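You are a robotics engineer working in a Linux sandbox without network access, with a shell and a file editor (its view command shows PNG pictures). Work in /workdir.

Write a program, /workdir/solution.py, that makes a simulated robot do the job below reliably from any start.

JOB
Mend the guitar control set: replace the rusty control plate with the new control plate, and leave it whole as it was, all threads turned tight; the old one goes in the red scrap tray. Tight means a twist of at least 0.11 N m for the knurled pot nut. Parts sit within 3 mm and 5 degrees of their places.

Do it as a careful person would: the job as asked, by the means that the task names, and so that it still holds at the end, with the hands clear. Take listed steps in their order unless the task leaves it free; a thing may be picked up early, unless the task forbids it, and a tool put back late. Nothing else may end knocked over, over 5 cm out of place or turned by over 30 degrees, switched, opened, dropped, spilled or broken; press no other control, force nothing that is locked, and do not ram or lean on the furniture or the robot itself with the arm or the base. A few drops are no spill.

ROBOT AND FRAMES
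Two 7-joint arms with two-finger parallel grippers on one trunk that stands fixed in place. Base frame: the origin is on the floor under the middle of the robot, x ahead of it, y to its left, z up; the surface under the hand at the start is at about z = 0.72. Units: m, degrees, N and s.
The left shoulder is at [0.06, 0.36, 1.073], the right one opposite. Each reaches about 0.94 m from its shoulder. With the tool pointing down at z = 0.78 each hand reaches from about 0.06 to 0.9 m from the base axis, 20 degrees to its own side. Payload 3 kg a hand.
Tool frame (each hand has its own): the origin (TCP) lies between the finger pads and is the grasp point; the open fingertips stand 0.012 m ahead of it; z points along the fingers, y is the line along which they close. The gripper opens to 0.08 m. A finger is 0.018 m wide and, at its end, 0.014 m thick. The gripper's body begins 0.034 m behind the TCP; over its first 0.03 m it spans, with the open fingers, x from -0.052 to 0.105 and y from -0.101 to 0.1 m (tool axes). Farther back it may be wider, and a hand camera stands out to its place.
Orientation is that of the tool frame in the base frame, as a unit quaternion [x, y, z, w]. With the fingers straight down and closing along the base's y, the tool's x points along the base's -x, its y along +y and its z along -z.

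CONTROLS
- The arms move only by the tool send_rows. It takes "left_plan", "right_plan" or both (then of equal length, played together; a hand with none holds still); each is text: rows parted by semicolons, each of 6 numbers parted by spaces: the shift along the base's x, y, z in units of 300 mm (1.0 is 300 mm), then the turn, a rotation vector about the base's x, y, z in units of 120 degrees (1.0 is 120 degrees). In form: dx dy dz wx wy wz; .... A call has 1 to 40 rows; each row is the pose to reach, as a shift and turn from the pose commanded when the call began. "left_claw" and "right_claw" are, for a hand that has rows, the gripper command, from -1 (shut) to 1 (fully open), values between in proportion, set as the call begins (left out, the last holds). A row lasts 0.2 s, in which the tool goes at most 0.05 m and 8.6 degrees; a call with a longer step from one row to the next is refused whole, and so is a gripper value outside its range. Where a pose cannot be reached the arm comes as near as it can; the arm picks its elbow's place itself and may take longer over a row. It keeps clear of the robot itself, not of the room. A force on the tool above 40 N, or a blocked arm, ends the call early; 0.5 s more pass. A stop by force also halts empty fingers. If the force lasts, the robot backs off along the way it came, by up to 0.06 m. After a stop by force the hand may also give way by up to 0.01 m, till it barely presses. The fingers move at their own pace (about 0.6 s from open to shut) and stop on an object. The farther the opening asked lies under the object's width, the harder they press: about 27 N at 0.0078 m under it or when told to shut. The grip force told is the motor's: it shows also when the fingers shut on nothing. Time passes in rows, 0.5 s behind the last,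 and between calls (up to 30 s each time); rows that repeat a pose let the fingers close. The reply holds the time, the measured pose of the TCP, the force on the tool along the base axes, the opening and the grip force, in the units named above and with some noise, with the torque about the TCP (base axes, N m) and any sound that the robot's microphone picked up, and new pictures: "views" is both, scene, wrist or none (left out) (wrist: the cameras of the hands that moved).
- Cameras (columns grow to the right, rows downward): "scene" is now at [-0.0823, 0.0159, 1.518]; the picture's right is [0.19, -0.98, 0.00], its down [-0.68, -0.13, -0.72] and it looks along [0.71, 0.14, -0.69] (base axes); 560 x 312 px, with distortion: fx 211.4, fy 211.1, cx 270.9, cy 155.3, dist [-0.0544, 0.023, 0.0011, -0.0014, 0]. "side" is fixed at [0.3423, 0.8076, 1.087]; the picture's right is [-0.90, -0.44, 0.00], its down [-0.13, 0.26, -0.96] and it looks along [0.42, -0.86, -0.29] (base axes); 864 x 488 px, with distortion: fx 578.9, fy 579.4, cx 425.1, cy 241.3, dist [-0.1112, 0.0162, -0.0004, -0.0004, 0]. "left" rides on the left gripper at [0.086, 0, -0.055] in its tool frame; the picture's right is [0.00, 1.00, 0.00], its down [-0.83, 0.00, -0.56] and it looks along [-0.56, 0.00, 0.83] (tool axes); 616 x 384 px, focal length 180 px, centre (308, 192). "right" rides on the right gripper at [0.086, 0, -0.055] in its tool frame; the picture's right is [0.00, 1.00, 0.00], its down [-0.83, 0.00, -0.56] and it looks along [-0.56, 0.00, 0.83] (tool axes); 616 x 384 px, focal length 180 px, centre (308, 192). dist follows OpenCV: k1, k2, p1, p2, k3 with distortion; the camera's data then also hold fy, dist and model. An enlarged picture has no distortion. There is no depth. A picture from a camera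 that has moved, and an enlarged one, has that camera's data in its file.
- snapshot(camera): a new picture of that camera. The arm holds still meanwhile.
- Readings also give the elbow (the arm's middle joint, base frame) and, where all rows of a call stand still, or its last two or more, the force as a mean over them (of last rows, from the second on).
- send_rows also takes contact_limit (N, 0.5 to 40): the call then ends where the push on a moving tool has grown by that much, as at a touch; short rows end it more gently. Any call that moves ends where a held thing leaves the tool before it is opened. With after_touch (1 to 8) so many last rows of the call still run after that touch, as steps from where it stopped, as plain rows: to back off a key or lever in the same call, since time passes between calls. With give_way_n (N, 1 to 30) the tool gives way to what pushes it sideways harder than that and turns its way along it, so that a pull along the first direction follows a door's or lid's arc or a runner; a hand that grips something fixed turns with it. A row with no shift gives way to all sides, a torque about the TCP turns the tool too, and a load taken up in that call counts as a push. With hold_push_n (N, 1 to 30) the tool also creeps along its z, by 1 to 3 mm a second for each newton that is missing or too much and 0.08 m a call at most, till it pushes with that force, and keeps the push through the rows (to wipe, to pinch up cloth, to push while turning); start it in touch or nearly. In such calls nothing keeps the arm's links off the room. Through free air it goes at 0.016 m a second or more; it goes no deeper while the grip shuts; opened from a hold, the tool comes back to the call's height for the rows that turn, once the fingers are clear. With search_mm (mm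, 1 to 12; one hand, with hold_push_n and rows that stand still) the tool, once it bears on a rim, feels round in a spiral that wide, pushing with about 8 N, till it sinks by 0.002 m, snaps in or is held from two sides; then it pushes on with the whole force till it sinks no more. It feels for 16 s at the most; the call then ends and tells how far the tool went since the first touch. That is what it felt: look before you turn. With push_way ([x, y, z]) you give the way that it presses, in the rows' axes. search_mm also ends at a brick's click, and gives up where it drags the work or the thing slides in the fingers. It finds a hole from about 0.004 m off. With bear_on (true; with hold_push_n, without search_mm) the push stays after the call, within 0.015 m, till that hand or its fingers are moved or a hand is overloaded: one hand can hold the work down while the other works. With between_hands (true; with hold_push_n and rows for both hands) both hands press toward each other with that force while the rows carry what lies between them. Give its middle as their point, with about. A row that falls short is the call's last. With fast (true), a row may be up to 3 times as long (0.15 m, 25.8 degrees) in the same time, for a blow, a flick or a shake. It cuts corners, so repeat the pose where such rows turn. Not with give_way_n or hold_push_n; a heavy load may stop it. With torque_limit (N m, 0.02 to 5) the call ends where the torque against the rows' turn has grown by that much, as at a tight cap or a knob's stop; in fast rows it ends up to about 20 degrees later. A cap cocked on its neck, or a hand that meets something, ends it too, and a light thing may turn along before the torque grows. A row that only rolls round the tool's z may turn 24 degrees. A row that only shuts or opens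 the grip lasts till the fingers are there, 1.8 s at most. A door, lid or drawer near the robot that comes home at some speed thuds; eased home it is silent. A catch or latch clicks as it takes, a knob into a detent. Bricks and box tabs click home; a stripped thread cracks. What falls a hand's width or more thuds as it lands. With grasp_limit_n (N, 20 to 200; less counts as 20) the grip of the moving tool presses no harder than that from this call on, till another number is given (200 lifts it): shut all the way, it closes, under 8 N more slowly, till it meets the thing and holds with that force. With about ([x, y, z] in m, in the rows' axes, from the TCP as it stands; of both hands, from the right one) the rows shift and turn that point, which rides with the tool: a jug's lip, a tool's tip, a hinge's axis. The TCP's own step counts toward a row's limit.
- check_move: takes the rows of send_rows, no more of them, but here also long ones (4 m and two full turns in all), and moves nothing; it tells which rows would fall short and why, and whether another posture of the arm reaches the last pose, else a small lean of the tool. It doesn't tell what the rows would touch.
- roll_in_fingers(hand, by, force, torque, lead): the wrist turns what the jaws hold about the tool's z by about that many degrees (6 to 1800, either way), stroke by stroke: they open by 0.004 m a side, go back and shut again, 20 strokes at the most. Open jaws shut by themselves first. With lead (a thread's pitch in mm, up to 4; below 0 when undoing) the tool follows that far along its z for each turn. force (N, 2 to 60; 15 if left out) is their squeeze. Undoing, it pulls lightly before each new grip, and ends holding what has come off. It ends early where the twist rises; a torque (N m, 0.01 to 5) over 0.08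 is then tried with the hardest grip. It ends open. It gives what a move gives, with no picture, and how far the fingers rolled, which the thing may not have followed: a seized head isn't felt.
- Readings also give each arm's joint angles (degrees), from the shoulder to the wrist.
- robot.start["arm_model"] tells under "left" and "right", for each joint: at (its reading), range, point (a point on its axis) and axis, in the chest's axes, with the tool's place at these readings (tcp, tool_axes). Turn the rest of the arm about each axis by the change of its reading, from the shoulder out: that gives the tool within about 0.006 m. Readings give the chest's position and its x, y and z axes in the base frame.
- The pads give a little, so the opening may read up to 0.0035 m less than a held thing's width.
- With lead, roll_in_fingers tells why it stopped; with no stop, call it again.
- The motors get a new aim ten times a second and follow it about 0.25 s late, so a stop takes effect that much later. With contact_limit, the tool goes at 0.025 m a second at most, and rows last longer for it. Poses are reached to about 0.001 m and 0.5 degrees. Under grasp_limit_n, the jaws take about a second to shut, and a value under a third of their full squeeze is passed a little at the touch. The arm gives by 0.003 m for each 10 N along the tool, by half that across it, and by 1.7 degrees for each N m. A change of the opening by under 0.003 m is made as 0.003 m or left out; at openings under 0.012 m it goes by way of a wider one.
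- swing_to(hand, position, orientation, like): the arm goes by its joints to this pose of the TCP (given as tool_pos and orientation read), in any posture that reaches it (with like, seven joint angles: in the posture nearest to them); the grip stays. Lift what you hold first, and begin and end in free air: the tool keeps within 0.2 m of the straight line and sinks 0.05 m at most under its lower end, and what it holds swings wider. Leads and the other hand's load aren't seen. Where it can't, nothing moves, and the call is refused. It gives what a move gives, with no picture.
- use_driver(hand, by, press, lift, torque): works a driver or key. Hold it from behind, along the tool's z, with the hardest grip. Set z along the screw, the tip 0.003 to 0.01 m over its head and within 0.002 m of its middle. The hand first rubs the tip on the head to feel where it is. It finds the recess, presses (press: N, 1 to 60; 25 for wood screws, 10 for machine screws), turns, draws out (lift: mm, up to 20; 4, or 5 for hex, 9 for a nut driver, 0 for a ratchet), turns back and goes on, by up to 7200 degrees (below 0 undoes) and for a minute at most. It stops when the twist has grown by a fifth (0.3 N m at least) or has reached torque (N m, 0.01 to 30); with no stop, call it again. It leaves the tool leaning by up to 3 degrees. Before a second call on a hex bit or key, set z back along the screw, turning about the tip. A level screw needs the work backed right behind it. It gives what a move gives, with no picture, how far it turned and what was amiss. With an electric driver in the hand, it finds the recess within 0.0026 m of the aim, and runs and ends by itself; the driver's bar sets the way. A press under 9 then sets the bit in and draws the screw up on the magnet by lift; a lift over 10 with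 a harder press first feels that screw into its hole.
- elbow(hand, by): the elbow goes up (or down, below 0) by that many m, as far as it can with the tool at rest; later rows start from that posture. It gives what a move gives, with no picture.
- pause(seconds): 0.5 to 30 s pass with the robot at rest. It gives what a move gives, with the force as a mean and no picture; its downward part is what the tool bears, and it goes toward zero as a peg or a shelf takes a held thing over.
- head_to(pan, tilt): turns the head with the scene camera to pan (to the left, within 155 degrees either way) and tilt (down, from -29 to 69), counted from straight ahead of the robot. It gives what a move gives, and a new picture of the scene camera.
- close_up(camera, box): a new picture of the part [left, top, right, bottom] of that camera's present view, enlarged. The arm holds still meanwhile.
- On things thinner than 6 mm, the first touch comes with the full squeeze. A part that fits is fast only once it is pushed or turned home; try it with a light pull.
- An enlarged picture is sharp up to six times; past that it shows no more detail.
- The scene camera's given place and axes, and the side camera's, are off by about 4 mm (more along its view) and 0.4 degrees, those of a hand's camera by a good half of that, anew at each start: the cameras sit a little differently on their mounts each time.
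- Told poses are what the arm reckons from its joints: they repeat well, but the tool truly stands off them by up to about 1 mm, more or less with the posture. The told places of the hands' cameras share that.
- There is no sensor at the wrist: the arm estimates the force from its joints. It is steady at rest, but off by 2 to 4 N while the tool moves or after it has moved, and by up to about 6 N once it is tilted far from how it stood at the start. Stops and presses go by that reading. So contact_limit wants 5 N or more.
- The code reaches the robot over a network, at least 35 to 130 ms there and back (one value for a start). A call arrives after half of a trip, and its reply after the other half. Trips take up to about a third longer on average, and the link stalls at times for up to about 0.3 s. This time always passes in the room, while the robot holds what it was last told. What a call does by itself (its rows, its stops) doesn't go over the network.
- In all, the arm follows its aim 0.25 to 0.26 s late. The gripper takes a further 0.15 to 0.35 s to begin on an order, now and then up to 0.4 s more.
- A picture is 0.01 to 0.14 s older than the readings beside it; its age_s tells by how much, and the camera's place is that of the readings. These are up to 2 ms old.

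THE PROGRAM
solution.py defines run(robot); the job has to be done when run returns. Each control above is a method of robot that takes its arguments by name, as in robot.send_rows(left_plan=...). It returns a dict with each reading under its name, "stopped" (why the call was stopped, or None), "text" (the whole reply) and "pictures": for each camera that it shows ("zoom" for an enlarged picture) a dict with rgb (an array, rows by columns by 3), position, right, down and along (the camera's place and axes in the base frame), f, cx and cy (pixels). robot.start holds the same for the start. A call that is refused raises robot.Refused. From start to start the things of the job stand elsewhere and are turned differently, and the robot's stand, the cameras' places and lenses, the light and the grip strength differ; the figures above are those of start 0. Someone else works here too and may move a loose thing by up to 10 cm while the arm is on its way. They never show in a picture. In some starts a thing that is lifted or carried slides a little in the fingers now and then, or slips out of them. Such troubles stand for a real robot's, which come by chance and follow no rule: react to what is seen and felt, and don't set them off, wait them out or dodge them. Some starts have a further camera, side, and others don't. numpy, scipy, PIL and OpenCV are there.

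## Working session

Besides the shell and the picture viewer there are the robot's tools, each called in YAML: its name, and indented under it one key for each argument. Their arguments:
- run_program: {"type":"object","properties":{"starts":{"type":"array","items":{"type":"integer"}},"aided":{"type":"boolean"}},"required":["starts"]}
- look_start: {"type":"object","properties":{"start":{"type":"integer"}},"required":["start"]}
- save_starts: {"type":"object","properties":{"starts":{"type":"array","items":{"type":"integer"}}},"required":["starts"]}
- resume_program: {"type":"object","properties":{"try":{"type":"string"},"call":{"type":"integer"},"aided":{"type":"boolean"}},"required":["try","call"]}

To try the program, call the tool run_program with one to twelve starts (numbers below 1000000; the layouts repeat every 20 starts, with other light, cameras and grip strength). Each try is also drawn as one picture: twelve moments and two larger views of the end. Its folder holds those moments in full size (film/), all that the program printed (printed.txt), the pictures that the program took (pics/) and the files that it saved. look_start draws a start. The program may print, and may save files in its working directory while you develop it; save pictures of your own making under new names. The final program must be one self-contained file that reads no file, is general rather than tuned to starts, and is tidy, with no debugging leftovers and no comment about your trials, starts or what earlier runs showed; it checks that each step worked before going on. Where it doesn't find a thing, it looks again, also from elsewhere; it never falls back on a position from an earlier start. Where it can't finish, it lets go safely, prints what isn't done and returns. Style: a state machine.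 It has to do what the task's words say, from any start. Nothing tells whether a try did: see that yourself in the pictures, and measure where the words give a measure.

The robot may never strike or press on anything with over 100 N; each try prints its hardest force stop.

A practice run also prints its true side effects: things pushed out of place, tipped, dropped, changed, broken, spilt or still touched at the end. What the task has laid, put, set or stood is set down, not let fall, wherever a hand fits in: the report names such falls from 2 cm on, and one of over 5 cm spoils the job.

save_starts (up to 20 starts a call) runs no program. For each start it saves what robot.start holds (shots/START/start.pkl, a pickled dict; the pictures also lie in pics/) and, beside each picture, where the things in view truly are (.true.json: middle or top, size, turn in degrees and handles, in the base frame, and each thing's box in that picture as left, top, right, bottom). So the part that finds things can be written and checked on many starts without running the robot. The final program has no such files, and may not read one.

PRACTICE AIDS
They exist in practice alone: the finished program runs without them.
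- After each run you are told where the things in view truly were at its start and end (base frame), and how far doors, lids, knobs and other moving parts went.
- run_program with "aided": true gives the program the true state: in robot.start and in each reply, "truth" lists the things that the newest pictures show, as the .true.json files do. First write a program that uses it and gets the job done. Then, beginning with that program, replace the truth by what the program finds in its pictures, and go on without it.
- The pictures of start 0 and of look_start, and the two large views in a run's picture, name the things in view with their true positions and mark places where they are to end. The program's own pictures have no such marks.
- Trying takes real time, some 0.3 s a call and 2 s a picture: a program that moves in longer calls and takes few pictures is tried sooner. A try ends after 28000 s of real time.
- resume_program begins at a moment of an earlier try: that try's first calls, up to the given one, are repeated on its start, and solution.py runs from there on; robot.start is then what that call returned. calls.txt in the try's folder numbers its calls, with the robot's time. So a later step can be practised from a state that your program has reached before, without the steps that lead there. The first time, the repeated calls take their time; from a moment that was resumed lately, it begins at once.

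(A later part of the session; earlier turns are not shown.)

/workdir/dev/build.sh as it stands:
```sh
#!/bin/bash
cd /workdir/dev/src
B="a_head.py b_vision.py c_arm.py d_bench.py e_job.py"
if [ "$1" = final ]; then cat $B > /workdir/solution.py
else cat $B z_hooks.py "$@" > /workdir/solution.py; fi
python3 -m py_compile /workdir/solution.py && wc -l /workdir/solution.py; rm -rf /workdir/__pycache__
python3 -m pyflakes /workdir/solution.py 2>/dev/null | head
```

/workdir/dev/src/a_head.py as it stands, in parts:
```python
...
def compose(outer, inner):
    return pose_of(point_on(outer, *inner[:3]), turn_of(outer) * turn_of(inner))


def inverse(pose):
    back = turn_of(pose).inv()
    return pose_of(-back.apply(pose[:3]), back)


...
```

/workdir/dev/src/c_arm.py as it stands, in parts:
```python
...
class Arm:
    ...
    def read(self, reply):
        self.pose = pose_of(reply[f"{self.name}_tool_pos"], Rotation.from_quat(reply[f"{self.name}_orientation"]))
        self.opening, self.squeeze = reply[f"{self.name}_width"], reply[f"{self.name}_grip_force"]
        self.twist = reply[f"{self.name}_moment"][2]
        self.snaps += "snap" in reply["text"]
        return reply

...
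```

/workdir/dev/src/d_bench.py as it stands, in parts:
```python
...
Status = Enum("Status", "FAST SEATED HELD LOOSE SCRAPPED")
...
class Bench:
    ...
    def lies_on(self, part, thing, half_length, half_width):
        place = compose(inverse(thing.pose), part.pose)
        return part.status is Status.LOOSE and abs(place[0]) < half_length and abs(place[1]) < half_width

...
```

```bash
cd /workdir/dev; cat src/e_job.py
```

```text
# ---------------------------------------------------------------- seeing and handling

class Worker:
    """The skills that the states share. One arm works at a time; the other waits aside."""

    def __init__(self, robot):
        self.robot, self.bench = robot, Bench()
        self.holder = self.bench.holder
        self.arms = [Arm(robot, "left"), Arm(robot, "right")]
        self.arm = None
        self.clutter = None

    def engage(self, arm):
        if self.arm not in (None, arm):
            self.arm.withdraw()
        self.arm = arm
        if not arm.calibrated:
            self.calibrate()
        return arm

    def engage_for(self, part):
        seat = self.bench.seat(part)
        return self.engage(min(self.arms, key=lambda arm: apart(arm.shoulder, seat) - 0.02 * (arm is self.arm)))

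    def view(self, place, zoom):
        view, held = self.arm.look(place, zoom), self.bench.held
        if held:
            view.block_out(held.shape, compose(view.hand, held.in_hand))
        return view

    def view_from(self, place, heading, height, zoom, back=0.0):
        arm = self.arm
        heading = arm.neutral(place) + np.clip(wrap(heading - arm.neutral(place)), -145, 145)
        arm.travel(arm.drawn_in(hand_pose(place[:3] + height * UP - back * direction(heading), heading)))
        return self.view(place, zoom)

    def accept(self, thing, pose, share):
        """Takes over a fitted pose if enough of the thing's edges confirm it; tells whether they do."""
        confirmed = share > thing.least_share * (1 if self.arm.calibrated else 0.6)
        if confirmed:
            thing.pose, thing.lost = pose, False
        return confirmed

    def sight(self, thing, target=None):
        """Measures a thing from where the hand is."""
        view = self.view(thing.pose if target is None else target, thing.zoom)
        ahead = np.r_[direction(self.arm.heading(view.hand)), 0, 0, 0]
        guesses = [thing.pose + offset * MM * ahead for offset in (0, -2.5, 2.5)]
        if not self.accept(thing, *best_fit([view], thing.shape, guesses, thing.spread)):
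            thing.lost = True
            raise Setback(f"the {thing.name} is not where it was")

    def confirm(self, thing, guesses):
        """Checks from two sides whether a thing has one of these poses."""
        views = [self.view_from(guesses[0], self.holder.facing + turn * self.arm.side, 0.12, thing.zoom)
                 for turn in (0, -90)]
        return self.accept(thing, *best_fit(views, thing.shape, guesses, thing.search_spread))

    def calibrate(self):
        """Finds the camera's mount from views all round the holder."""
        arm, holder = self.arm, self.holder
        arm.travel(arm.drawn_in(hand_pose(point_on(holder.pose, height=0.13), holder.facing)))
        self.sight(holder)
        middle = point_on(holder.pose, height=0.035)
        views = [self.view_from(middle, arm.neutral(middle) + turn * arm.side, height, 2)
                 for turn, height in ((140, 0.065), (70, 0.10), (0, 0.075), (-70, 0.10), (-140, 0.065))]
        mount, pose = arm.mount.copy(), holder.pose
        for reaches in ((14, 12, 10, 8, 6), (8, 6, 4, 3), (6, 4, 3, 2, 2)):
            pose, share = fit(views, holder.shape, pose, holder.spread, reaches, mount)
        if share < 0.55:
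            holder.lost = True
            raise Setback(f"the {arm.name} camera's views of the holder disagree")
        arm.mount, arm.calibrated, holder.pose = mount, True, pose

    def search(self, thing, around, radius, known):
        """Looks for a thing from one side after another, leaving out the known things; tells whether it is found."""
        centre = np.r_[around[:2], BOARD_Z]
        for turn, back in ((0, 0.04), (-70, 0.02), (60, 0.02)):
            view = self.view_from(centre, self.holder.facing + turn * self.arm.side, 0.10 + radius / 2, 1.3, back)
            for other in known:
                view.block_out(other.shape, self.bench.where(other))
            for pose, merit in candidates([view], thing.look, centre, radius):
                guesses = [guess for z in thing.levels for guess in thing.postures(view.same_sight(pose, z))]
                if merit > 0.55 and self.confirm(thing, guesses):
                    return True
        return False

    def hover(self, thing, aim, height):
        """Comes over the pose of the hand that aim() gives, measures the thing, and returns the corrected aim."""
        arm = self.arm
        if np.isinf(arm.effort(aim())):
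            raise Setback(f"the {thing.name} is out of the {arm.name} hand's reach")
        arm.travel(raised(aim(), height))
        self.sight(thing, raised(aim(), -0.03) if thing is self.holder else None)
        arm.travel(raised(aim(), height))
        if self.bench.held:
            self.check_grip(self.bench.held)
        return aim()

    def over_pot(self, part, height, above=0.035):
        """Comes over the pose that has the hand at that height above the part's seat."""
        return self.hover(self.holder, lambda: hand_pose(self.bench.seat(part)[:3] + height * UP, self.holder.facing),
                          above)

    def scan_bench(self):
        """Maps how far from bare the bench is on the robot's side of the holder."""
        centre = np.r_[self.holder.pose[:2], BOARD_Z] - 0.12 * direction(self.holder.facing)
        grid = level_grid(centre, 0.2, CELL)
        logs, _, shown = level_maps([self.view_from(centre, self.holder.facing, 0.16, 1.15, 0.01)], grid, BOARD_Z)
        slopes = np.sqrt(sum((slope ** 2).sum(2) for slope in np.gradient(logs, axis=(0, 1))))
        self.clutter = grid, cv2.blur(slopes + 1 - shown, (2, 2))

    def hand_for(self, place, heading):
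        """The pose of the hand that holds its part at a place, as upright as the hand can lean."""
        part = self.bench.held
        hand = hand_pose(np.zeros(3), heading, np.clip(part.lean, LEAN_BACK, LEAN_AHEAD))
        return hand + np.r_[place[:3] - compose(hand, part.in_hand)[:3], 0, 0, 0]

    def free_spot(self, part):
        """The pose of the hand that has the held part on a bare patch near its seat."""
        if self.clutter is None:
            self.scan_bench()
        (grid, clutter), self.clutter = self.clutter, None
        facing, relief = self.holder.facing, Relief(self.bench, part, self.holder.pose)
        footprint = (stencils(rectangle(*part.footprint, 0), facing, CELL)[1] > 0).astype(np.uint8)
        cost = cv2.dilate(clutter + (relief.cells(grid) > 0), footprint)
        cost += np.linalg.norm(grid - self.bench.seat(part)[:2], axis=2)
        cost[(grid - self.holder.pose[:2]) @ direction(facing)[:2] > 0] = np.inf
        hand = self.hand_for(BOARD_Z * UP, facing)
        for index in np.argsort(cost, axis=None)[:np.sum(cost < 0.6)]:
            goal = hand + np.r_[grid.reshape(-1, 2)[index], 0, 0, 0, 0]
            if np.isfinite(self.arm.effort(goal)) and not relief.clashes(raised(goal, TABLE_Z - BOARD_Z)):
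                return goal
        raise Setback(f"there is no bare place for the {part.name}")

    def plan_grip(self, part, heading):
        """The arm, and the pose of its hand in the part's frame, that suit both ends of the part's way."""
        pose, goals = self.bench.where(part), self.bench.goals(part)
        relief, plans = Relief(self.bench, part, pose), []
        for drawback, hand in part.grips(pose, heading):
            grip, clashes = compose(inverse(pose), hand), relief.clashes(hand)
            for arm in self.arms:
                delivery = min([arm.effort(compose(goal, grip)) for goal in goals] + [40])
                cost = drawback + arm.effort(hand) + delivery + 0.5 * (arm is not self.arm)
                plans.append((cost + 100 * np.sqrt(clashes), arm, grip))
        cost, arm, grip = min(plans, key=lambda plan: plan[0])
        if np.isinf(cost):
            raise Setback(f"the {part.name} is out of reach")
        return arm, grip

    def check_grip(self, part):
        if abs(self.arm.opening - part.width) > 2.5 * MM:
            raise Setback(f"the {part.name} is not in the fingers")

    def clasp(self, part, squeeze=200):
        self.arm.rest(0, grasp_limit_n=squeeze)
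        self.check_grip(part)

    def take(self, part, pose):
        """Notes that the part, which is at that pose, now goes with the hand."""
        part.status, part.in_hand = Status.HELD, compose(inverse(self.arm.pose), pose)

    def release(self, part, status):
        part.status, part.pose, part.askew = status, compose(self.arm.pose, part.in_hand), False
        self.arm.rest(self.arm.opening + 10 * MM)

    def set_down(self, part, goal, levels):
        """Lowers the held part till it, or a fingertip, touches one of these levels; lets go and looks at it."""
        arm = self.arm
        arm.travel(raised(goal, 0.035))
        arm.descend(raised(goal, 14 * MM))
        if not arm.feel(32 * MM) or not arm.gripping:
            raise Setback(f"the {part.name} met nothing to rest on")
        self.release(part, Status.LOOSE)
        lowest = min(part.pose[2], arm.pose[2] - FINGERTIP)
        part.pose = level_pose(np.r_[part.pose[:2], min(levels, key=lambda z: abs(z - lowest))], part.pose[5])
        arm.rise_to(arm.pose[2] + 0.04)
        self.sight(part)

    def gauge(self, plate):
        """Measures how a plate sits in the fingers."""
        expected = compose(self.arm.pose, plate.in_hand)
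        view = self.arm.look(expected, plate.zoom)
        slid = [compose(raised(expected, -drop * MM), [0, 0, 0, 0, pitch, 0]) for drop in (0, 3) for pitch in (0, -7, 7)]
        pose, share = best_fit([view], plate.shape, slid, (3 * MM, 3 * MM, 3 * MM, 2, 3, 3))
        if share < 0.55:
            raise Setback(f"the {plate.name} is not seen in the fingers")
        plate.in_hand = compose(inverse(view.hand), pose)

    def gap_under(self, plate, pose):
        """How far the plate, at that pose, is above its seat at the pots."""
        return max(point_on(pose, along)[2] for along in POTS) - self.bench.seat(plate)[2]

    def grip_knob(self, knob):
        """Shuts the fingers on a knob that is on its shaft."""
        self.arm.rest(knob.width + 14 * MM)
        self.arm.descend(self.over_pot(knob, knob.grip_height))
        self.clasp(knob)

    def straddle(self, nut):
        """Lowers the open fingers round a nut on its pot; returns the place at which they just clear the plate."""
        arm = self.arm
        arm.rest(nut.width + 10 * MM)
        floor = self.over_pot(nut, FINGERTIP)
        arm.descend(raised(floor, 4 * MM))
        if not arm.feel(12 * MM):
            raise Setback("the fingers did not meet the plate")
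        place = np.r_[floor[:2], arm.pose[2] + 0.8 * MM]
        arm.lift(1.5 * MM)
        return place

    def stroke(self, nut, place, angle):
        """Swings the open fingers back, shuts them on the nut and turns it, following its thread."""
        arm = self.arm
        heading = arm.neutral(place) - np.sign(angle) * STROKE / 2
        arm.roll(heading - arm.heading(arm.pose))
        arm.settle(hand_pose(place + max(-angle * LEAD, 0) * UP, heading))
        self.clasp(nut, NUT_SQUEEZE)
        arm.roll(angle, angle * LEAD)


# ---------------------------------------------------------------- the state machine

class Mender(Worker):
    """Each state is the method of its name. It works on the subject, and next_state() then chooses what follows."""
    MOST_ATTEMPTS, MOST_STEPS = 6, 120

    def __init__(self, robot):
        super().__init__(robot)
        self.subject, self.trouble = None, None
        self.setbacks, self.attempt = Counter(), 0
        self.snaps_before = 0

    def work(self):
        state, steps = State.SURVEY, 0
        while state is not State.END:
            self.attempt, steps = self.setbacks[state, self.subject], steps + 1
            try:
                state = getattr(self, state.name.lower())(self.subject) or self.next_state()
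            except (Setback, self.robot.Refused) as trouble:
                state = self.note_setback(state, trouble)
            if steps == self.MOST_STEPS and state is not State.END:
                state = State.GIVE_UP

    def note_setback(self, state, trouble):
        self.trouble = trouble
        self.setbacks[state, self.subject] += 1
        count = self.setbacks[state, self.subject]
        if isinstance(self.subject, Part) and count % 2 == 0 and state not in (State.FIND, State.PICK_UP):
            self.subject.askew = True
        return State.RECOVER if count < self.MOST_ATTEMPTS else State.GIVE_UP

    def next_state(self):
        bench = self.bench
        if not any(arm.calibrated for arm in self.arms):
            return State.SURVEY
        self.subject = next((thing for thing in bench.things if thing.lost), None)
        if self.subject:
            return State.FIND
        stripping = bench.old.status is not Status.SCRAPPED
        in_the_way = [part for part in bench.parts if not part.fitted and bench.lies_on(part, self.holder, 0.11, 0.05)]
        to_strip = [part for part in bench.knobs + bench.nuts if part.fitted and stripping]
        self.subject = part = bench.held or next(iter(in_the_way + to_strip + bench.undone()), None)
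        if part is None:
            return State.INSPECT
        if part.status is Status.LOOSE:
            return State.PICK_UP
        if part.fitted:
            return part.take_off if stripping or part.askew else part.fasten
        if part.askew or abs(part.lean) > part.lean_limit or part is not bench.undone()[0]:
            return State.PARK
        return State.SCRAP_PLATE if stripping else part.put_on

    def survey(self, _):
        """Finds the holder, first from where the hands are and then from other places."""
        centre, self.arm = np.array([0.62, 0.0, BOARD_Z]), None
        for arm in self.arms if self.attempt else ():
            ahead, turn = ((0.5, 0), (0.42, 25), (0.58, -25))[self.attempt % 3]
            arm.travel(hand_pose([ahead, 0.22 * arm.side, 1.02], -turn * arm.side))
        views = [arm.look(centre, 1) for arm in self.arms]
        self.holder.pose, merit = candidates(views, HOLDER_LOOK, centre, 0.36)[0]
        if merit < 0.5:
            raise Setback("the holder is not to be seen")
        for arm in self.arms:
            arm.withdraw()
        self.engage_for(self.bench.knobs[0])
        self.bench.tray.lost = self.bench.new.lost = True

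    def find(self, thing):
        """Looks for a thing on its own pot, then on the bare bench, then on top of the other things."""
        around, radius = (self.holder.pose, 0.3) if thing.pose is None else (thing.pose, 0.3 if self.attempt else 0.15)
        if isinstance(thing, Part) and thing.pose is not None and apart(around, self.bench.seat(thing)) < 0.03:
            if self.confirm(thing, [raised(self.bench.seat(thing), height) for height in thing.perches]):
                return
        others = self.bench.others(thing)
        alike = [other for other in others if type(other) is type(thing)]
        if not (self.search(thing, around, radius, others) or self.search(thing, around, radius, alike)):
            raise Setback(f"the {thing.name} is not to be seen")

    def pull_knob(self, knob):
        arm = self.engage_for(knob)
        self.scan_bench()
        self.grip_knob(knob)
        self.take(knob, self.bench.seat(knob))
        arm.lift(SHAFT_TOP - KNOB_SEAT + 7 * MM, 2 * MM)
        self.check_grip(knob)

    def undo_nut(self, nut):
        arm = self.engage_for(nut)
        self.scan_bench()
        place = self.straddle(nut)
        for count in range(2 * THREAD_STROKES):
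            self.stroke(nut, place, STROKE)
            if count >= THREAD_STROKES - 2 and arm.yields_to_pull():
                break
            arm.rest(nut.width + 10 * MM)
        else:
            raise Setback(f"the {nut.name} does not come off")
        self.take(nut, raised(self.bench.seat(nut), THREAD_TOP - NUT_SEAT + 2 * MM))
        arm.lift(SHAFT_TOP - THREAD_TOP + 5 * MM)
        self.check_grip(nut)

    def pick_up(self, part):
        bench = self.bench
        arm, grip = self.plan_grip(part, self.holder.facing + (0, 0, 45, -45, 90, -90)[self.attempt])
        self.engage(arm).rest(part.width + 14 * MM)
        hand = self.hover(self.holder if part.fitted else part, lambda: compose(bench.where(part), grip), 0.05)
        arm.descend(raised(hand, 7 * MM))
        arm.feel(15 * MM)
        arm.lift(max(hand[2] - arm.pose[2], 0.8 * MM))
        arm.settle(raised(hand, arm.pose[2] - hand[2]))
        if not part.fitted:
            self.sight(part)
        self.clasp(part)
        self.take(part, bench.where(part))
        arm.lift(0.035)
        self.check_grip(part)

    def park(self, part):
        self.set_down(part, self.free_spot(part), (BOARD_Z, TABLE_Z))

    def scrap_plate(self, plate):
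        bench = self.bench

        def aim():
            return min((compose(goal, inverse(plate.in_hand)) for goal in bench.goals(plate)), key=self.arm.effort)

        self.gauge(plate)
        self.hover(bench.tray, aim, 0.09)
        self.gauge(plate)
        self.set_down(plate, aim(), [bench.tray.pose[2] + TRAY_FLOOR])
        if not bench.lies_on(plate, bench.tray, 0.02, 0.03):
            raise Setback(f"the {plate.name} is not in the tray")
        plate.status = Status.SCRAPPED

    def fit_plate(self, plate):
        arm = self.arm

        def aim():
            return compose(self.bench.seat(plate), inverse(plate.in_hand))

        self.gauge(plate)
        self.hover(self.holder, aim, 0.05)
        self.gauge(plate)
        arm.descend(raised(aim(), 0.03))
        self.gauge(plate)
        arm.descend(raised(aim(), 0.026))
        if arm.feel(14 * MM):
            raise Setback(f"the {plate.name} does not pass the shafts")
        arm.settle(raised(aim(), 0.012))
        arm.feel(20 * MM)
        self.gauge(plate)
        if self.gap_under(plate, compose(arm.pose, plate.in_hand)) > 5 * MM:
            arm.rest(hold_push_n=8, search_mm=2)
            arm.feel(12 * MM, 8)
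        self.release(plate, Status.LOOSE)
        arm.rise_to(arm.pose[2] + 0.05)
        guesses = [raised(self.bench.seat(plate), height) for height in plate.perches]
        plate.lost = not self.accept(plate, *best_fit([self.view(plate.pose, plate.zoom)], plate.shape, guesses,
                                                      plate.search_spread))
        if plate.lost or self.gap_under(plate, plate.pose) > 2.5 * MM:
            raise Setback(f"the {plate.name} has not gone down over the pots")
        plate.status = Status.FAST

    def start_nut(self, nut):
        arm = self.arm
        top = self.over_pot(nut, THREAD_TOP - NUT_SEAT + abs(nut.in_hand[2]))
        top = hand_pose(top[:3], arm.neutral(top) + STROKE / 2)
        arm.move(raised(top, 0.026))
        arm.descend(raised(top, 8 * MM))
        if not arm.feel(15 * MM, 6):
            raise Setback(f"the {nut.name} did not meet its thread")
        arm.lift(-1 * MM)
        arm.roll(-STROKE, -STROKE * LEAD)
        self.check_grip(nut)
        self.release(nut, Status.SEATED)

    def tighten_nut(self, nut):
        """Runs the nut down, then turns on till the twist that lets off as the fingers open shows it to be tight.

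        That twist depends on how the fingers stand on the knurl, so each of the last strokes ends a little farther on.
        """
        arm = self.engage_for(nut)
        place = self.straddle(nut)
        for count in range(-THREAD_STROKES, 16):
            self.stroke(nut, place, -(STROKE if count < 0 else 100 + 8 * count))
            if count == 1 - THREAD_STROKES and arm.yields_to_pull():
                self.take(nut, raised(self.bench.seat(nut), THREAD_TOP - NUT_SEAT + 2 * MM))
                raise Setback(f"the {nut.name} has not caught its thread")
            twist = arm.twist
            arm.rest(nut.width + 10 * MM)
            if count >= 0 and twist - arm.twist > TIGHT_TWIST:
                break
        else:
            raise Setback(f"the {nut.name} does not get tight")
        self.over_pot(nut, FINGERTIP)
        seat = self.bench.seat(nut)
        view = self.view(seat, nut.zoom)
        view.block_out(shifted(SHAFT, nut.seat[0]), self.holder.pose)
        pose, _ = best_fit([view], nut.shape, [raised(seat, height * MM) for height in (0, 2, 4)], (0, 0, 1 * MM, 0, 0, 0))
        if pose[2] - seat[2] > 1.8 * MM:
            raise Setback(f"the {nut.name} is jammed above the plate")
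        nut.status = Status.FAST

    def fit_knob(self, knob):
        arm = self.arm
        self.snaps_before = arm.snaps
        home = self.hover(self.holder, lambda: self.hand_for(self.bench.seat(knob), self.holder.facing), 0.035)
        arm.descend(raised(home, SHAFT_TOP - KNOB_SEAT + 7 * MM))
        if not arm.feel(28 * MM, 6) or arm.pose[2] - home[2] > 7 * MM:
            raise Setback(f"the {knob.name} does not go onto its shaft")
        self.check_grip(knob)
        self.release(knob, Status.SEATED)

    def press_knob(self, knob):
        """Pushes on the knob's top. If it is not heard to snap home, a light pull tells whether it is fast."""
        arm = self.arm
        arm.rise_to(self.bench.seat(knob)[2] + KNOB_HEIGHT + FINGERTIP + 0.012)
        arm.rest(0)
        top = self.over_pot(knob, KNOB_HEIGHT + FINGERTIP, 0.015)
        arm.descend(raised(top, 6 * MM))
        arm.feel(24 * MM, KNOB_PUSH)
        arm.rise_to(top[2] + 0.015)
        if arm.snaps == self.snaps_before:
            self.grip_knob(knob)
            if arm.yields_to_pull():
                self.take(knob, raised(self.bench.seat(knob), 3 * MM))
                raise Setback(f"the {knob.name} is not fast")
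            arm.rest(knob.width + 14 * MM)
        knob.status = Status.FAST

    def inspect(self, _):
        arm = self.arm
        arm.travel(arm.drawn_in(hand_pose(point_on(self.holder.pose, height=0.11), self.holder.facing)))
        self.sight(self.holder)
        arm.withdraw()
        print("The new plate is on, the nuts are tight, the knobs are fast and the rusty plate is in the tray.")
        return State.END

    def recover(self, _):
        """Notes a part that has left the fingers, lets go of what is not to be carried, and rises clear."""
        arm, part = self.arm, self.bench.held
        self.clutter = None
        if arm is None:
            return
        arm.rest()
        if part and not arm.gripping:
            self.release(part, Status.LOOSE)
            part.lost = True
        elif not part and arm.gripping:
            arm.rest(arm.opening + 10 * MM)
        if arm.pose[2] < CLEAR_Z - 2 * MM:
            arm.lift(CLEAR_Z - arm.pose[2], 5 * MM)

    def give_up(self, _):
        """Sets down what is held, takes the hands away and tells what is left to do."""
        failures = (Setback, self.robot.Refused)
        with suppress(*failures):
            self.recover(None)
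            if self.bench.held:
                self.park(self.bench.held)
        with suppress(*failures):
            if self.bench.held:
                self.arm.lift(TABLE_Z - self.arm.pose[2], 8 * MM, contact_limit=5)
                self.release(self.bench.held, Status.LOOSE)
        for arm in self.arms:
            with suppress(*failures):
                arm.withdraw()
        left = self.bench.undone() + [part for part in self.bench.parts if part.fitted and self.bench.old.fitted]
        names = ", ".join(dict.fromkeys(part.name for part in left)) or "the last check"
        print(f"Stopped: {self.trouble}. Not done: {names}.")
        return State.END


def run(robot):
    Mender(robot).work()
```

```bash
cd /workdir/dev; cat src/z_hooks.py; cat src/x2.py show.sh rd.py slips.py t6.py; ls /workdir /workdir/tries 2>/dev/null | head -80
```

```text
# ---------------------------------------------------------------- DEV HOOKS
import pickle as _pk, traceback as _tb, time as _time
np.set_printoptions(precision=1, suppress=True, linewidth=200)
_log = open('log.txt', 'w'); _META = []; _FITS = []; _T = {'t': 0, 'n': 0, 'truth': {}}
def _L(*a):
    _log.write(f"{_T['n']:4d} {_T['t']:6.1f} " + ' '.join(str(x) for x in a) + '\n'); _log.flush()
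def _P(p): return str(np.r_[np.array(p[:3]) * 1000, p[3:]])
_read = Arm.read
def _read2(self, r):
    _read(self, r); _T['t'] = r['t']; _T['r'] = r; _T['arm'] = self; return r
Arm.read = _read2
class _Robot:
    def __init__(s, r): s._r = r; s.start = r.start; s.Refused = r.Refused
    def __getattr__(s, k):
        f = getattr(s._r, k)
        def g(**a):
            _T['n'] += 1; r = f(**a)
            if r.get('pictures'):
                _META.append(dict(n=_T['n'], t=_T['t'], truth=r.get('truth'), cam=a.get('camera')))
                cur = {}
                for t in r.get('truth') or []:
                    if 'centre' in t: cur.setdefault(t['name'], []).append((t['centre'], t.get('yaw'), t.get('tilt')))
                for n, v in cur.items():
                    for e in v:
                        if e not in _T['truth'].setdefault(n, []): _L('      TRUE', n, *e)
                    _T['truth'][n] = (_T['truth'][n] + v)[-6:] if len(v) == 1 and 'kn' in n else v
            return r
        return g
_play = Arm.play
def _play2(self, rows, opening=None, **k):
    s = _play(self, rows, opening, **k); r = _T['r']; h = self.name
    extra = [l[:170] for l in r['text'].split('\n') if not l.startswith(('t:', 'left_', 'right_', 'chest', 'head', 'right j', 'left j'))]
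    tl = np.degrees(np.arccos(np.clip(-turn_of(self.pose).apply([0, 0, 1])[2], -1, 1)))
    _L('   ', h[0], len(rows), _P(np.array(rows[-1])), '' if opening is None else f'o={opening*1000:.0f}', k or '', '->', self.pose[:3] * 1000,
       f'h={self.heading(self.pose):.1f} tl={tl:.1f} w={self.opening*1000:.1f} g={r[h+"_grip_force"]} F={r[h+"_force"]} Mz={r[h+"_moment"][2]}', extra or '')
    return s
Arm.play = _play2
_vinit = View.__init__
def _vinit2(self, picture, hand, opening, mount):
    _vinit(self, picture, hand, opening, mount)
    self.n = _T['n']
    if _META and _META[-1]['n'] == self.n:
        _META[-1].update(hand=hand.copy(), opening=opening, mount=mount.copy(), f=picture['f'], cx=picture['cx'], cy=picture['cy'], told=picture['position'])
View.__init__ = _vinit2
_fit, _best = fit, best_fit
def _note(views, shape, pose, spread, p, q, extra=''):
    name = next((n for n in ('KNOB', 'NUT', 'PLATE', 'TRAY') if globals()[n] is shape), 'HOLDER'); b = _T['job'].bench
    _L('  fit', name, [v.n for v in views], f'q={q:.2f}', _P(p), 'd', _P(p - pose), extra)
    _FITS.append(dict(name=name, views=[v.n for v in views], start=np.array(pose), pose=p.copy(), q=q, spread=spread, state=_T.get('state'), fitted=[x.fitted for x in b.parts],
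                      held=b.held and (b.held.name, b.held.in_hand.copy())))
def fit(views, shape, pose, spread, *a, **k):
    p, q = _fit(views, shape, pose, spread, *a, **k)
    if len(a) > 1: _note(views, shape, pose, spread, p, q, _P(a[1]))
    return p, q
def best_fit(views, shape, guesses, spread):
    p, q = _best(views, shape, guesses, spread); _note(views, shape, guesses[0], spread, p, q); return p, q
_cand = candidates
def candidates(views, look, *a, **k):
    c = _cand(views, look, *a, **k); _L('  cand', [v.n for v in views], [f'{m:.2f} {_P(p[[0,1,2,5]])}' for p, m in c]); return c
def _wrapm(name):
    f = getattr(Mender, name)
    def g(self, *a, **k):
        _T['job'] = self
        if name in _STATES: _T['state'] = name; _snap(self, name); _save()
        _L('==' if name in _STATES else ' -', name, *[getattr(x, 'name', '') for x in a])
        try: return f(self, *a, **k)
        except Exception as e:
            if name in _STATES: _L('!! SETBACK', name, e); _print('!', _T['n'], name, str(e)[:60])
            raise
    setattr(Mender, name, g)
_SNAP = {}
def _snap(job, name):
    _SNAP[_T['n']] = dict(state=name, things=[{k: (v.name if k == 'status' else v.tolist() if hasattr(v, 'tolist') else v) for k, v in vars(t).items() if k in ('pose', 'lost', 'status', 'in_hand', 'askew')} for t in job.bench.things],
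        arms=[(a.mount.tolist(), a.calibrated) for a in job.arms], arm=job.arm and job.arm.name)
def _restore(robot, S):
    job = Mender(robot); _T['job'] = job
    for t, d in zip(job.bench.things, S['things']):
        for k, v in d.items(): setattr(t, k, Status[v] if k == 'status' else np.array(v) if isinstance(v, list) else v)
    for a, (m, c) in zip(job.arms, S['arms']):
        a.mount, a.calibrated = np.array(m), c
        if a.name == S['arm']: job.arm = a
    job.survey = lambda _: None
    return job
def _save(): _pk.dump(dict(meta=_META, fits=_FITS, snap=_SNAP), open('meta.pkl', 'wb'))
_STATES = [s.name.lower() for s in State if s is not State.END]
for _n in _STATES + ['calibrate', 'search', 'free_spot']: _wrapm(_n)
_print = print; _run = run
def run(robot):
    t0 = _time.process_time()
    try: _run(_Robot(robot))
    except Exception:
        _L(_tb.format_exc()); _print(_tb.format_exc()[-300:])
    _save(); _print('calls', _T['n'], 't', _T['t'], 'cpu', round(_time.process_time() - t0))

def _run(robot):
    A=Arm(robot,'right');p0=A.pose.copy()
    def tr(tag=''):
        r=robot.close_up(camera='right',box=[200,150,416,300]);_L('   KN',tag,[(t['centre'],t['yaw']) for t in r['truth'] if 'knob' in t['name']])
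    A.feel(20*MM,6)
    for i in range(9): A.lift(-1.2*MM)
    tr();A.lift(.02);tr()
    A.move(p0+[0,-.054,0,0,0,0]);A.feel(25*MM,30);A.lift(.02);tr()
#!/bin/bash
# show.sh run from to
awk -v a=$2 -v b=$3 '$1>=a && $1<=b' /workdir/runs/$1/log.txt | sed -E 's/ +/ /g; s/\[ /[/g; s/.?"?stopped in row ([0-9]+).*/STOP\1/; s/contact_limit/cl/; s/ tl=0\.[0-9]//' | grep -v "TRUE \(harness\|repair\|blue\|red tape\)" | cut -c1-${4:-170}
import pickle,glob,json,os,sys
exec(open('/workdir/dev/src/a_head.py').read()+open('/workdir/dev/src/b_vision.py').read())
from data import sheet
np.set_printoptions(precision=2,suppress=True,linewidth=200)
def rundir(r): return f'/workdir/runs/{r}'
class Run:
    def __init__(s,r):
        s.d=rundir(r);D=pickle.load(open(s.d+'/meta.pkl','rb'));s.meta={m['n']:m for m in D['meta'] if 'hand' in m};s.files=dict(zip([m['n'] for m in D['meta']],[f for f in sorted(glob.glob(s.d+'/pics/*.png'),key=lambda f:int(f.split('/')[-1].split('_')[0])) if '/000_' not in f]));s.fits=D['fits'];s.snap=D['snap']
    def file(s,n): return s.files[n]
    def view(s,n,mount=None):
        m=s.meta[n];rgb=cv2.imread(s.file(n))[...,::-1]
        v=View(dict(rgb=rgb,f=m['f'],cx=m['cx'],cy=m['cy']),m['hand'],m['opening'],m['mount'] if mount is None else mount);v.rgb=rgb.copy();v.n=n;return v
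def draw(v,shape,pose,col=(0,255,0),im=None):
    im=v.rgb.copy() if im is None else im
    pts,_=visible_edges(v,shape,pose)
    for u in v.project(pose[:3]+turn_of(pose).apply(pts)): cv2.circle(im,tuple(int(round(a*8)) for a in u),5,col,-1,cv2.LINE_AA,3)
    cv2.putText(im,str(v.n),(3,14),0,.5,(255,255,0),1)
    return im
def P(p): return np.r_[np.array(p[:3])*1000,p[3:]]
import sys,re,glob
for d in sorted(glob.glob('/workdir/runs/'+sys.argv[1]+'*')):
    w0=None;st='';out=[];gs=[]
    for l in open(d+'/log.txt'):
        if '==' in l: st=l.split('==')[1].strip()
        m=re.search(r' w=([\d.]+) g=([\d.]+)',l)
        if not m: continue
        w,g=float(m[1]),float(m[2])
        if g>10 and w>5: gs.append(g)
        if ' o=' in l: w0=w if g>10 else None; continue
        if w0 and abs(w-w0)>0.35: out.append(f"   {l.split()[0]} {st} {w0}->{w} "+re.sub(r' +',' ',l.split('->')[0][14:]));w0=w
    print(d.split('/')[-1],'grip',sorted(gs)[len(gs)//2] if gs else '');print('\n'.join(out))
from rd import *
import collections
Q=collections.defaultdict(list)
for d in sorted(glob.glob('/workdir/runs/019*')):
    R=Run(d.split('/')[-1])
    for f in R.fits: Q[(f['name'],f['state'],len(f['views']),f['held'] and f['held'][0].split()[-1])].append(round(f['q'],2))
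for k,v in sorted(Q.items(),key=str): v=sorted(v);print(k,len(v),v[:6],v[len(v)//2],v[-1])
/workdir:
dev
pics
runs
shots
solution.py
start0
```

run_program:
  starts: [0,1,6]
  aided: true

```text
start 0: the program ran to its end; ended at 68 s after 39 calls; force stops 0; side effects: cp knob1 is still touched; picture: runs/025_start0/film.png
truly, at the start (base frame, m): new control plate middle [0.695, 0.315, 0.739], turned -90.0 degrees; knurled pot nut middle [0.735, 0.116, 0.775], turned -90.0 degrees; knurled control knob middle [0.735, 0.116, 0.79], turned -90.0 degrees; knurled pot nut middle [0.735, 0.062, 0.775], turned -90.0 degrees; knurled control knob middle [0.735, 0.062, 0.79], turned -90.0 degrees; rusty control plate middle [0.735, 0.12, 0.771], turned -90.0 degrees; scrap tray top [0.745, -0.08, 0.733], turned -90.0 degrees; red scrap tray middle [0.745, -0.08, 0.74], turned -90.0 degrees
truly, at the end (base frame, m): new control plate middle [0.695, 0.315, 0.739], turned -90.0 degrees; knurled pot nut middle [0.735, 0.116, 0.775], turned -90.0 degrees; knurled control knob middle [0.735, 0.116, 0.79], turned -90.0 degrees; knurled pot nut middle [0.735, 0.062, 0.775], turned -90.0 degrees; knurled control knob middle [0.734, 0.062, 0.81], turned -90.0 degrees; rusty control plate middle [0.735, 0.12, 0.771], turned -90.0 degrees; scrap tray top [0.745, -0.08, 0.733], turned -90.0 degrees; harness holder middle [0.735, 0.12, 0.761], turned -90.0 degrees; repair parts board middle [0.745, 0.12, 0.729], turned -90.0 degrees; red scrap tray middle [0.745, -0.08, 0.74], turned -90.0 degrees; repair leaflet middle [0.989, 0.063, 0.853], turned -91.0 degrees; blue flannel middle [0.88, -0.301, 0.737], its own corners [[0.85, -0.228, 0.721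], [0.806, -0.329, 0.722], [0.903, -0.397, 0.727], [0.954, -0.221, 0.723]], 30% lying open
on.py", line 665, in lies_on
    place = compose(inverse(thing.pose), part.pose)
  File "solution.py", line 89, in compose
    return pose_of(point_on(outer, *inner[:3]), turn_of(outer) * turn_of(inner))
                                    ~~~~~^^^^
TypeError: 'NoneType' object is not subscriptable

calls 39 t 68.2 cpu 6

start 1: the program ran to its end; ended at 69 s after 39 calls; force stops 0; side effects: cp knob1 is still touched; picture: runs/025_start1/film.png
truly, at the start (base frame, m): new control plate middle [0.645, 0.115, 0.739], turned -90.0 degrees; knurled pot nut middle [0.685, -0.084, 0.775], turned -90.0 degrees; knurled control knob middle [0.685, -0.084, 0.79], turned -90.0 degrees; knurled pot nut middle [0.685, -0.138, 0.775], turned -90.0 degrees; knurled control knob middle [0.685, -0.138, 0.79], turned -90.0 degrees; rusty control plate middle [0.685, -0.08, 0.771], turned -90.0 degrees; scrap tray top [0.695, -0.28, 0.733], turned -90.0 degrees; red scrap tray middle [0.695, -0.28, 0.74], turned -90.0 degrees; harness holder middle [0.685, -0.08, 0.761], turned -90.0 degrees; repair parts board middle [0.695, -0.08, 0.729], turned -90.0 degrees
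truly, at the end (base frame, m): new control plate middle [0.645, 0.115, 0.739], turned -90.0 degrees; knurled pot nut middle [0.685, -0.084, 0.775], turned -90.0 degrees; knurled control knob middle [0.685, -0.084, 0.79], turned -90.0 degrees; knurled pot nut middle [0.685, -0.138, 0.775], turned -90.0 degrees; knurled control knob middle [0.685, -0.138, 0.809], turned -90.0 degrees; rusty control plate middle [0.685, -0.08, 0.771], turned -90.0 degrees; scrap tray top [0.695, -0.28, 0.733], turned -90.0 degrees; harness holder middle [0.685, -0.08, 0.761], turned -90.0 degrees; repair parts board middle [0.695, -0.08, 0.729], turned -90.0 degrees; red scrap tray middle [0.695, -0.28, 0.74], turned -90.0 degrees; repair leaflet middle [0.925, -0.046, 0.853], turned -90.0 degrees; blue flannel middle [0.83, -0.501, 0.737], its own corners [[0.8, -0.428, 0.721], [0.756, -0.529, 0.722], [0.853, -0.597, 0.727], [0.904, -0.421, 0.723]], 30% lying open
on.py", line 665, in lies_on
    place = compose(inverse(thing.pose), part.pose)
  File "solution.py", line 89, in compose
    return pose_of(point_on(outer, *inner[:3]), turn_of(outer) * turn_of(inner))
                                    ~~~~~^^^^
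TypeError: 'NoneType' object is not subscriptable

calls 39 t 68.5 cpu 7

start 6: the program ran to its end; ended at 65 s after 37 calls; force stops 0; side effects: cp knob1 is still touched; picture: runs/025_start6/film.png
truly, at the start (base frame, m): new control plate middle [0.695, 0.215, 0.739], turned -90.0 degrees; knurled pot nut middle [0.735, 0.016, 0.775], turned -90.0 degrees; knurled control knob middle [0.735, 0.016, 0.79], turned -90.0 degrees; knurled pot nut middle [0.735, -0.038, 0.775], turned -90.0 degrees; knurled control knob middle [0.735, -0.038, 0.79], turned -90.0 degrees; rusty control plate middle [0.735, 0.02, 0.771], turned -90.0 degrees; scrap tray top [0.745, -0.18, 0.733], turned -90.0 degrees; red scrap tray middle [0.745, -0.18, 0.74], turned -90.0 degrees; harness holder middle [0.735, 0.02, 0.761], turned -90.0 degrees; repair parts board middle [0.745, 0.02, 0.729], turned -90.0 degrees; blue flannel middle [0.88, -0.401, 0.737], its own corners [[0.85, -0.328, 0.721], [0.806, -0.429, 0.722], [0.903, -0.497, 0.727], [0.954, -0.321, 0.723]], 30% lying open
truly, at the end (base frame, m): new control plate middle [0.695, 0.215, 0.739], turned -90.0 degrees; knurled pot nut middle [0.735, 0.016, 0.775], turned -90.0 degrees; knurled control knob middle [0.735, 0.016, 0.79], turned -90.0 degrees; knurled pot nut middle [0.734, -0.038, 0.775], turned -90.0 degrees; knurled control knob middle [0.735, -0.038, 0.809], turned -90.0 degrees; rusty control plate middle [0.735, 0.02, 0.771], turned -90.0 degrees; scrap tray top [0.745, -0.18, 0.733], turned -90.0 degrees; harness holder middle [0.735, 0.02, 0.761], turned -90.0 degrees; repair parts board middle [0.745, 0.02, 0.729], turned -90.0 degrees; red scrap tray middle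 [0.745, -0.18, 0.74], turned -90.0 degrees; repair leaflet middle [0.993, 0.019, 0.853], turned -98.0 degrees; blue flannel middle [0.88, -0.401, 0.737], its own corners [[0.85, -0.328, 0.721], [0.806, -0.429, 0.722], [0.903, -0.497, 0.727], [0.954, -0.321, 0.723]], 30% lying open
on.py", line 665, in lies_on
    place = compose(inverse(thing.pose), part.pose)
  File "solution.py", line 89, in compose
    return pose_of(point_on(outer, *inner[:3]), turn_of(outer) * turn_of(inner))
                                    ~~~~~^^^^
TypeError: 'NoneType' object is not subscriptable

calls 37 t 64.8 cpu 6
```

```bash
cd /workdir/dev; python3 - <<'E'
import re
p='src/d_bench.py'; s=open(p).read()
s=s.replace('''        place = compose(inverse(thing.pose), part.pose)
        return part.status is Status.LOOSE and abs(place[0]) < half_length and abs(place[1]) < half_width
''','''        if part.status is not Status.LOOSE:
            return False
        place = compose(inverse(thing.pose), part.pose)
        return abs(place[0]) < half_length and abs(place[1]) < half_width
''')
open(p,'w').write(s)
p='src/e_job.py'; s=open(p).read()
s=s.replace("if not part.fitted and bench.lies_on(part, self.holder, 0.11, 0.05)]","if bench.lies_on(part, self.holder, 0.11, 0.05)]")
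open(p,'w').write(s)
E
./build.sh; ./show.sh 025_start0 0 50 200
```

```text
1288 /workdir/solution.py
 0 0.0 == survey 
 1 0.0 TRUE new control plate [0.695, 0.315, 0.739] -90.0 0
 1 0.0 TRUE knurled pot nut [0.735, 0.116, 0.775] -90.0 0
 1 0.0 TRUE knurled pot nut [0.735, 0.062, 0.775] -90.0 0
 1 0.0 TRUE knurled control knob [0.735, 0.116, 0.79] -90.0 0
 1 0.0 TRUE knurled control knob [0.735, 0.062, 0.79] -90.0 0
 1 0.0 TRUE rusty control plate [0.735, 0.12, 0.771] -90.0 0
 1 0.0 TRUE red scrap tray [0.745, -0.08, 0.74] -90.0 0
 2 0.0 cand [1, 2] ['0.75 [732.5 120. 729. -90. ]', '0.55 [730. 155. 729. -90.]', '0.48 [707.5 95. 729. -90. ]']
 3 4.7 l 6 [-55.8 103.4 -67.2 0. 0. -0.2] o=80 -> [419.5 449.9 1000.1] h=0.2 w=80.0 g=0.0 F=[0.7, 0.4, 0.5] Mz=-0.11 
 4 7.3 r 10 [-93.9 -264.9 -1.3 0. 0. 0. ] o=80 -> [419.7 -450. 999.6] h=-0.0 w=80.0 g=0.1 F=[-0.6, 0.1, -1.1] Mz=0.02 
 4 7.3 - calibrate
 5 10.8 l 14 [313. -329.9 -141.1 0. 0. -0.2] -> [733.3 120.4 858.8] h=-0.2 w=80.0 g=0.1 F=[0.7, 0.2, -0.1] Mz=-0.01 
 6 10.8 fit HOLDER [6] q=0.93 [733.3 121.4 729. 0. 0. -89.7] d [0.8 1.4 0. 0. 0. 0.3] 
 7 13.8 l 11 [0. 1. -29.8 -0.3 -0. 66.7] -> [732.8 120.7 828.9] h=66.6 w=80.0 g=0.1 F=[0.1, 0.6, 0.9] Mz=0.09 
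 9 16.8 l 11 [0.5 0.7 35.1 0.1 -0.1 -70.1] -> [733.6 121.9 864.3] h=-3.9 w=80.0 g=0.1 F=[0.5, 0.4, 0.5] Mz=-0.03 
 11 19.7 l 11 [-0.3 -0.5 -25.3 0.2 -0.1 -69.6] -> [733.3 121.5 839. ] h=-73.2 w=80.0 g=0.1 F=[0.4, 0.4, 0.0] Mz=-0.03 
 13 22.7 l 11 [0. -0.1 25. -0. 0.1 -70.3] -> [733. 121.1 863.7] h=-143.7 w=80.0 g=0.1 F=[-0.4, -0.2, -0.3] Mz=-0.01 
 15 25.6 l 11 [0.3 0.3 -34.7 -0.3 -0. -69.8] -> [733.6 121.3 828.9] h=-213.4 w=80.0 g=0.0 F=[0.9, -1.0, 0.2] Mz=-0.1 
 16 25.6 fit HOLDER [8, 10, 12, 14, 16] q=0.85 [735.2 120.2 729. 0. 0. -89.7] d [1.9 -1.2 0. 0. 0. 0.1] [-2.9 -1.4 0.9 -0.1 0.1 0. ]
 16 25.6 fit HOLDER [8, 10, 12, 14, 16] q=0.87 [735.2 120.2 729. 0. 0. -89.7] d [0. 0. 0. 0. 0. -0.] [-2.9 -1.5 1. -0.1 0.1 0. ]
 16 25.6 fit HOLDER [8, 10, 12, 14, 16] q=0.87 [735.3 120.2 729. 0. 0. -89.7] d [0. 0. 0. 0. 0. -0.] [-3. -1.5 1. -0.1 0.1 0. ]
 16 25.6 == find scrap tray
 16 25.6 - search scrap tray 
 17 31.5 l 23 [-29.8 -1. 116.7 0.3 0.3 166.2] -> [704. 120.6 945.6] h=-47.0 w=80.0 g=0.2 F=[1.5, 0.2, 0.1] Mz=0.02 
 18 33.7 l 8 [-8.7 -0.6 33.4 0.2 -0.1 47.3] -> [694.5 119.8 979.3] h=-0.1 w=80.0 g=0.1 F=[-0.3, 0.7, -0.1] Mz=-0.01 
 19 33.7 cand [19] ['1.08 [742.8 -77.3 729. 0. ]', '0.67 [777.8 -77.3 729. 0. ]', '0.59 [707.8 -77.3 729. 0. ]']
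 20 36.7 l 8 [22.3 -180.5 -130.3 -0. 0.1 0.4] -> [716.8 -59.9 849.1] h=0.3 w=80.0 g=0.0 F=[1.6, -0.2, 0.6] Mz=-0.1 
 22 40.3 l 14 [0. -0.8 -0.1 -0.1 -0.1 -90. ] -> [717.2 -61.3 848.5] h=-89.4 w=80.0 g=0.0 F=[0.4, 1.4, -0.1] Mz=-0.03 
 23 40.3 fit TRAY [21, 23] q=0.59 [745.7 -80.2 729. 0. 0. -0.1] d [2.9 -2.9 0. 0. 0. -0.1] 
 23 40.3 == find new plate
 23 40.3 - search new plate 
 24 44.0 l 14 [-21.9 181.3 130.5 -0. 0.4 89.7] -> [695.2 120.5 979.8] h=-0.0 w=80.0 g=0.0 F=[0.8, 0.3, -0.3] Mz=0.02 
 25 44.0 cand [25] ['0.75 [695.3 322.2 729. -90. ]', '0.60 [695.3 350.2 729. -90. ]', '0.53 [903.3 198.2 729. 85. ]']
 26 48.1 l 9 [0.1 201.7 -130.8 0.3 -0.1 0.3] -> [695.2 321.9 848.8] h=0.3 w=80.0 g=0.1 F=[0.9, 0.4, -1.2] Mz=0.01 
 28 51.6 l 14 [0.1 0.3 0.2 -0.4 -0. -90. ] -> [695.4 322.2 849. ] h=-89.6 w=80.0 g=0.1 F=[1.3, 0.0, -0.7] Mz=0.03 
 29 51.6 fit PLATE [27, 29] q=0.93 [695.4 315.4 737.8 -1.5 -0.1 -89.5] d [0.1 -6.8 8.8 -1.5 -0.1 0.5] 
 29 51.6 == pull_knob outer knob
 30 55.5 l 14 [-90.1 -202.7 40. -0.1 -0. 89.9] -> [605.8 119.8 889.1] h=0.2 w=80.0 g=0.0 F=[1.7, 0.3, -0.8] Mz=0.09 
 32 57.4 l 1 [0. 0. 0. 0. 0. 0.] o=32 -> [605.7 119.8 889. ] h=0.2 w=32.1 g=0.1 F=[1.6, 0.4, -0.7] Mz=0.1 
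 33 59.2 l 6 [129.9 -57.6 -60. -0. 0.5 0.1] -> [734.6 61.7 828.8] h=0.7 w=32.1 g=0.0 F=[-0.3, 1.2, -0.4] Mz=0.03 
 34 59.2 fit HOLDER [34] q=0.98 [734.6 120.2 729. 0. 0. -89.6] d [-0.6 -0. 0. 0. 0. 0.1] 
 35 60.7 l 3 [0.4 0.5 0. 0.2 0. -0.3] -> [736. 62.1 828.6] h=0.2 w=32.1 g=0.0 F=[-0.4, 1.3, -0.6] Mz=0.05 
 36 61.9 l 3 [-1. 0.1 0.2 -0.3 -0.1 0.2] -> [735.2 61.9 828.8] h=0.2 w=32.1 g=0.3 F=[0.3, 0.9, -0.1] Mz=0.01 
 37 64.3 l 9 [-0.2 0.3 -34.8 0.2 0. 0.2] {'cl': 9} -> [735. 62.9 793.8] h=0.6 w=32.1 g=0.1 F=[-0.1, 0.4, 0.2] Mz=0.16 
 38 65.6 l 1 [0. 0. 0. 0. 0. 0.] o=0 {'grasp_limit_n': 200} -> [735. 62.6 793.9] h=0.6 w=18.9 g=27.4 F=[0.0, -0.5, 0.2] Mz=0.12 
 39 68.2 l 10 [0. 0. 20. 0. 0. 0.] -> [734.3 62.5 814.3] h=0.7 w=18.9 g=26.8 F=[0.4, 0.8, -0.9] Mz=0.14 ['heard: pop']
 39 68.2 Traceback (most recent call last):
```

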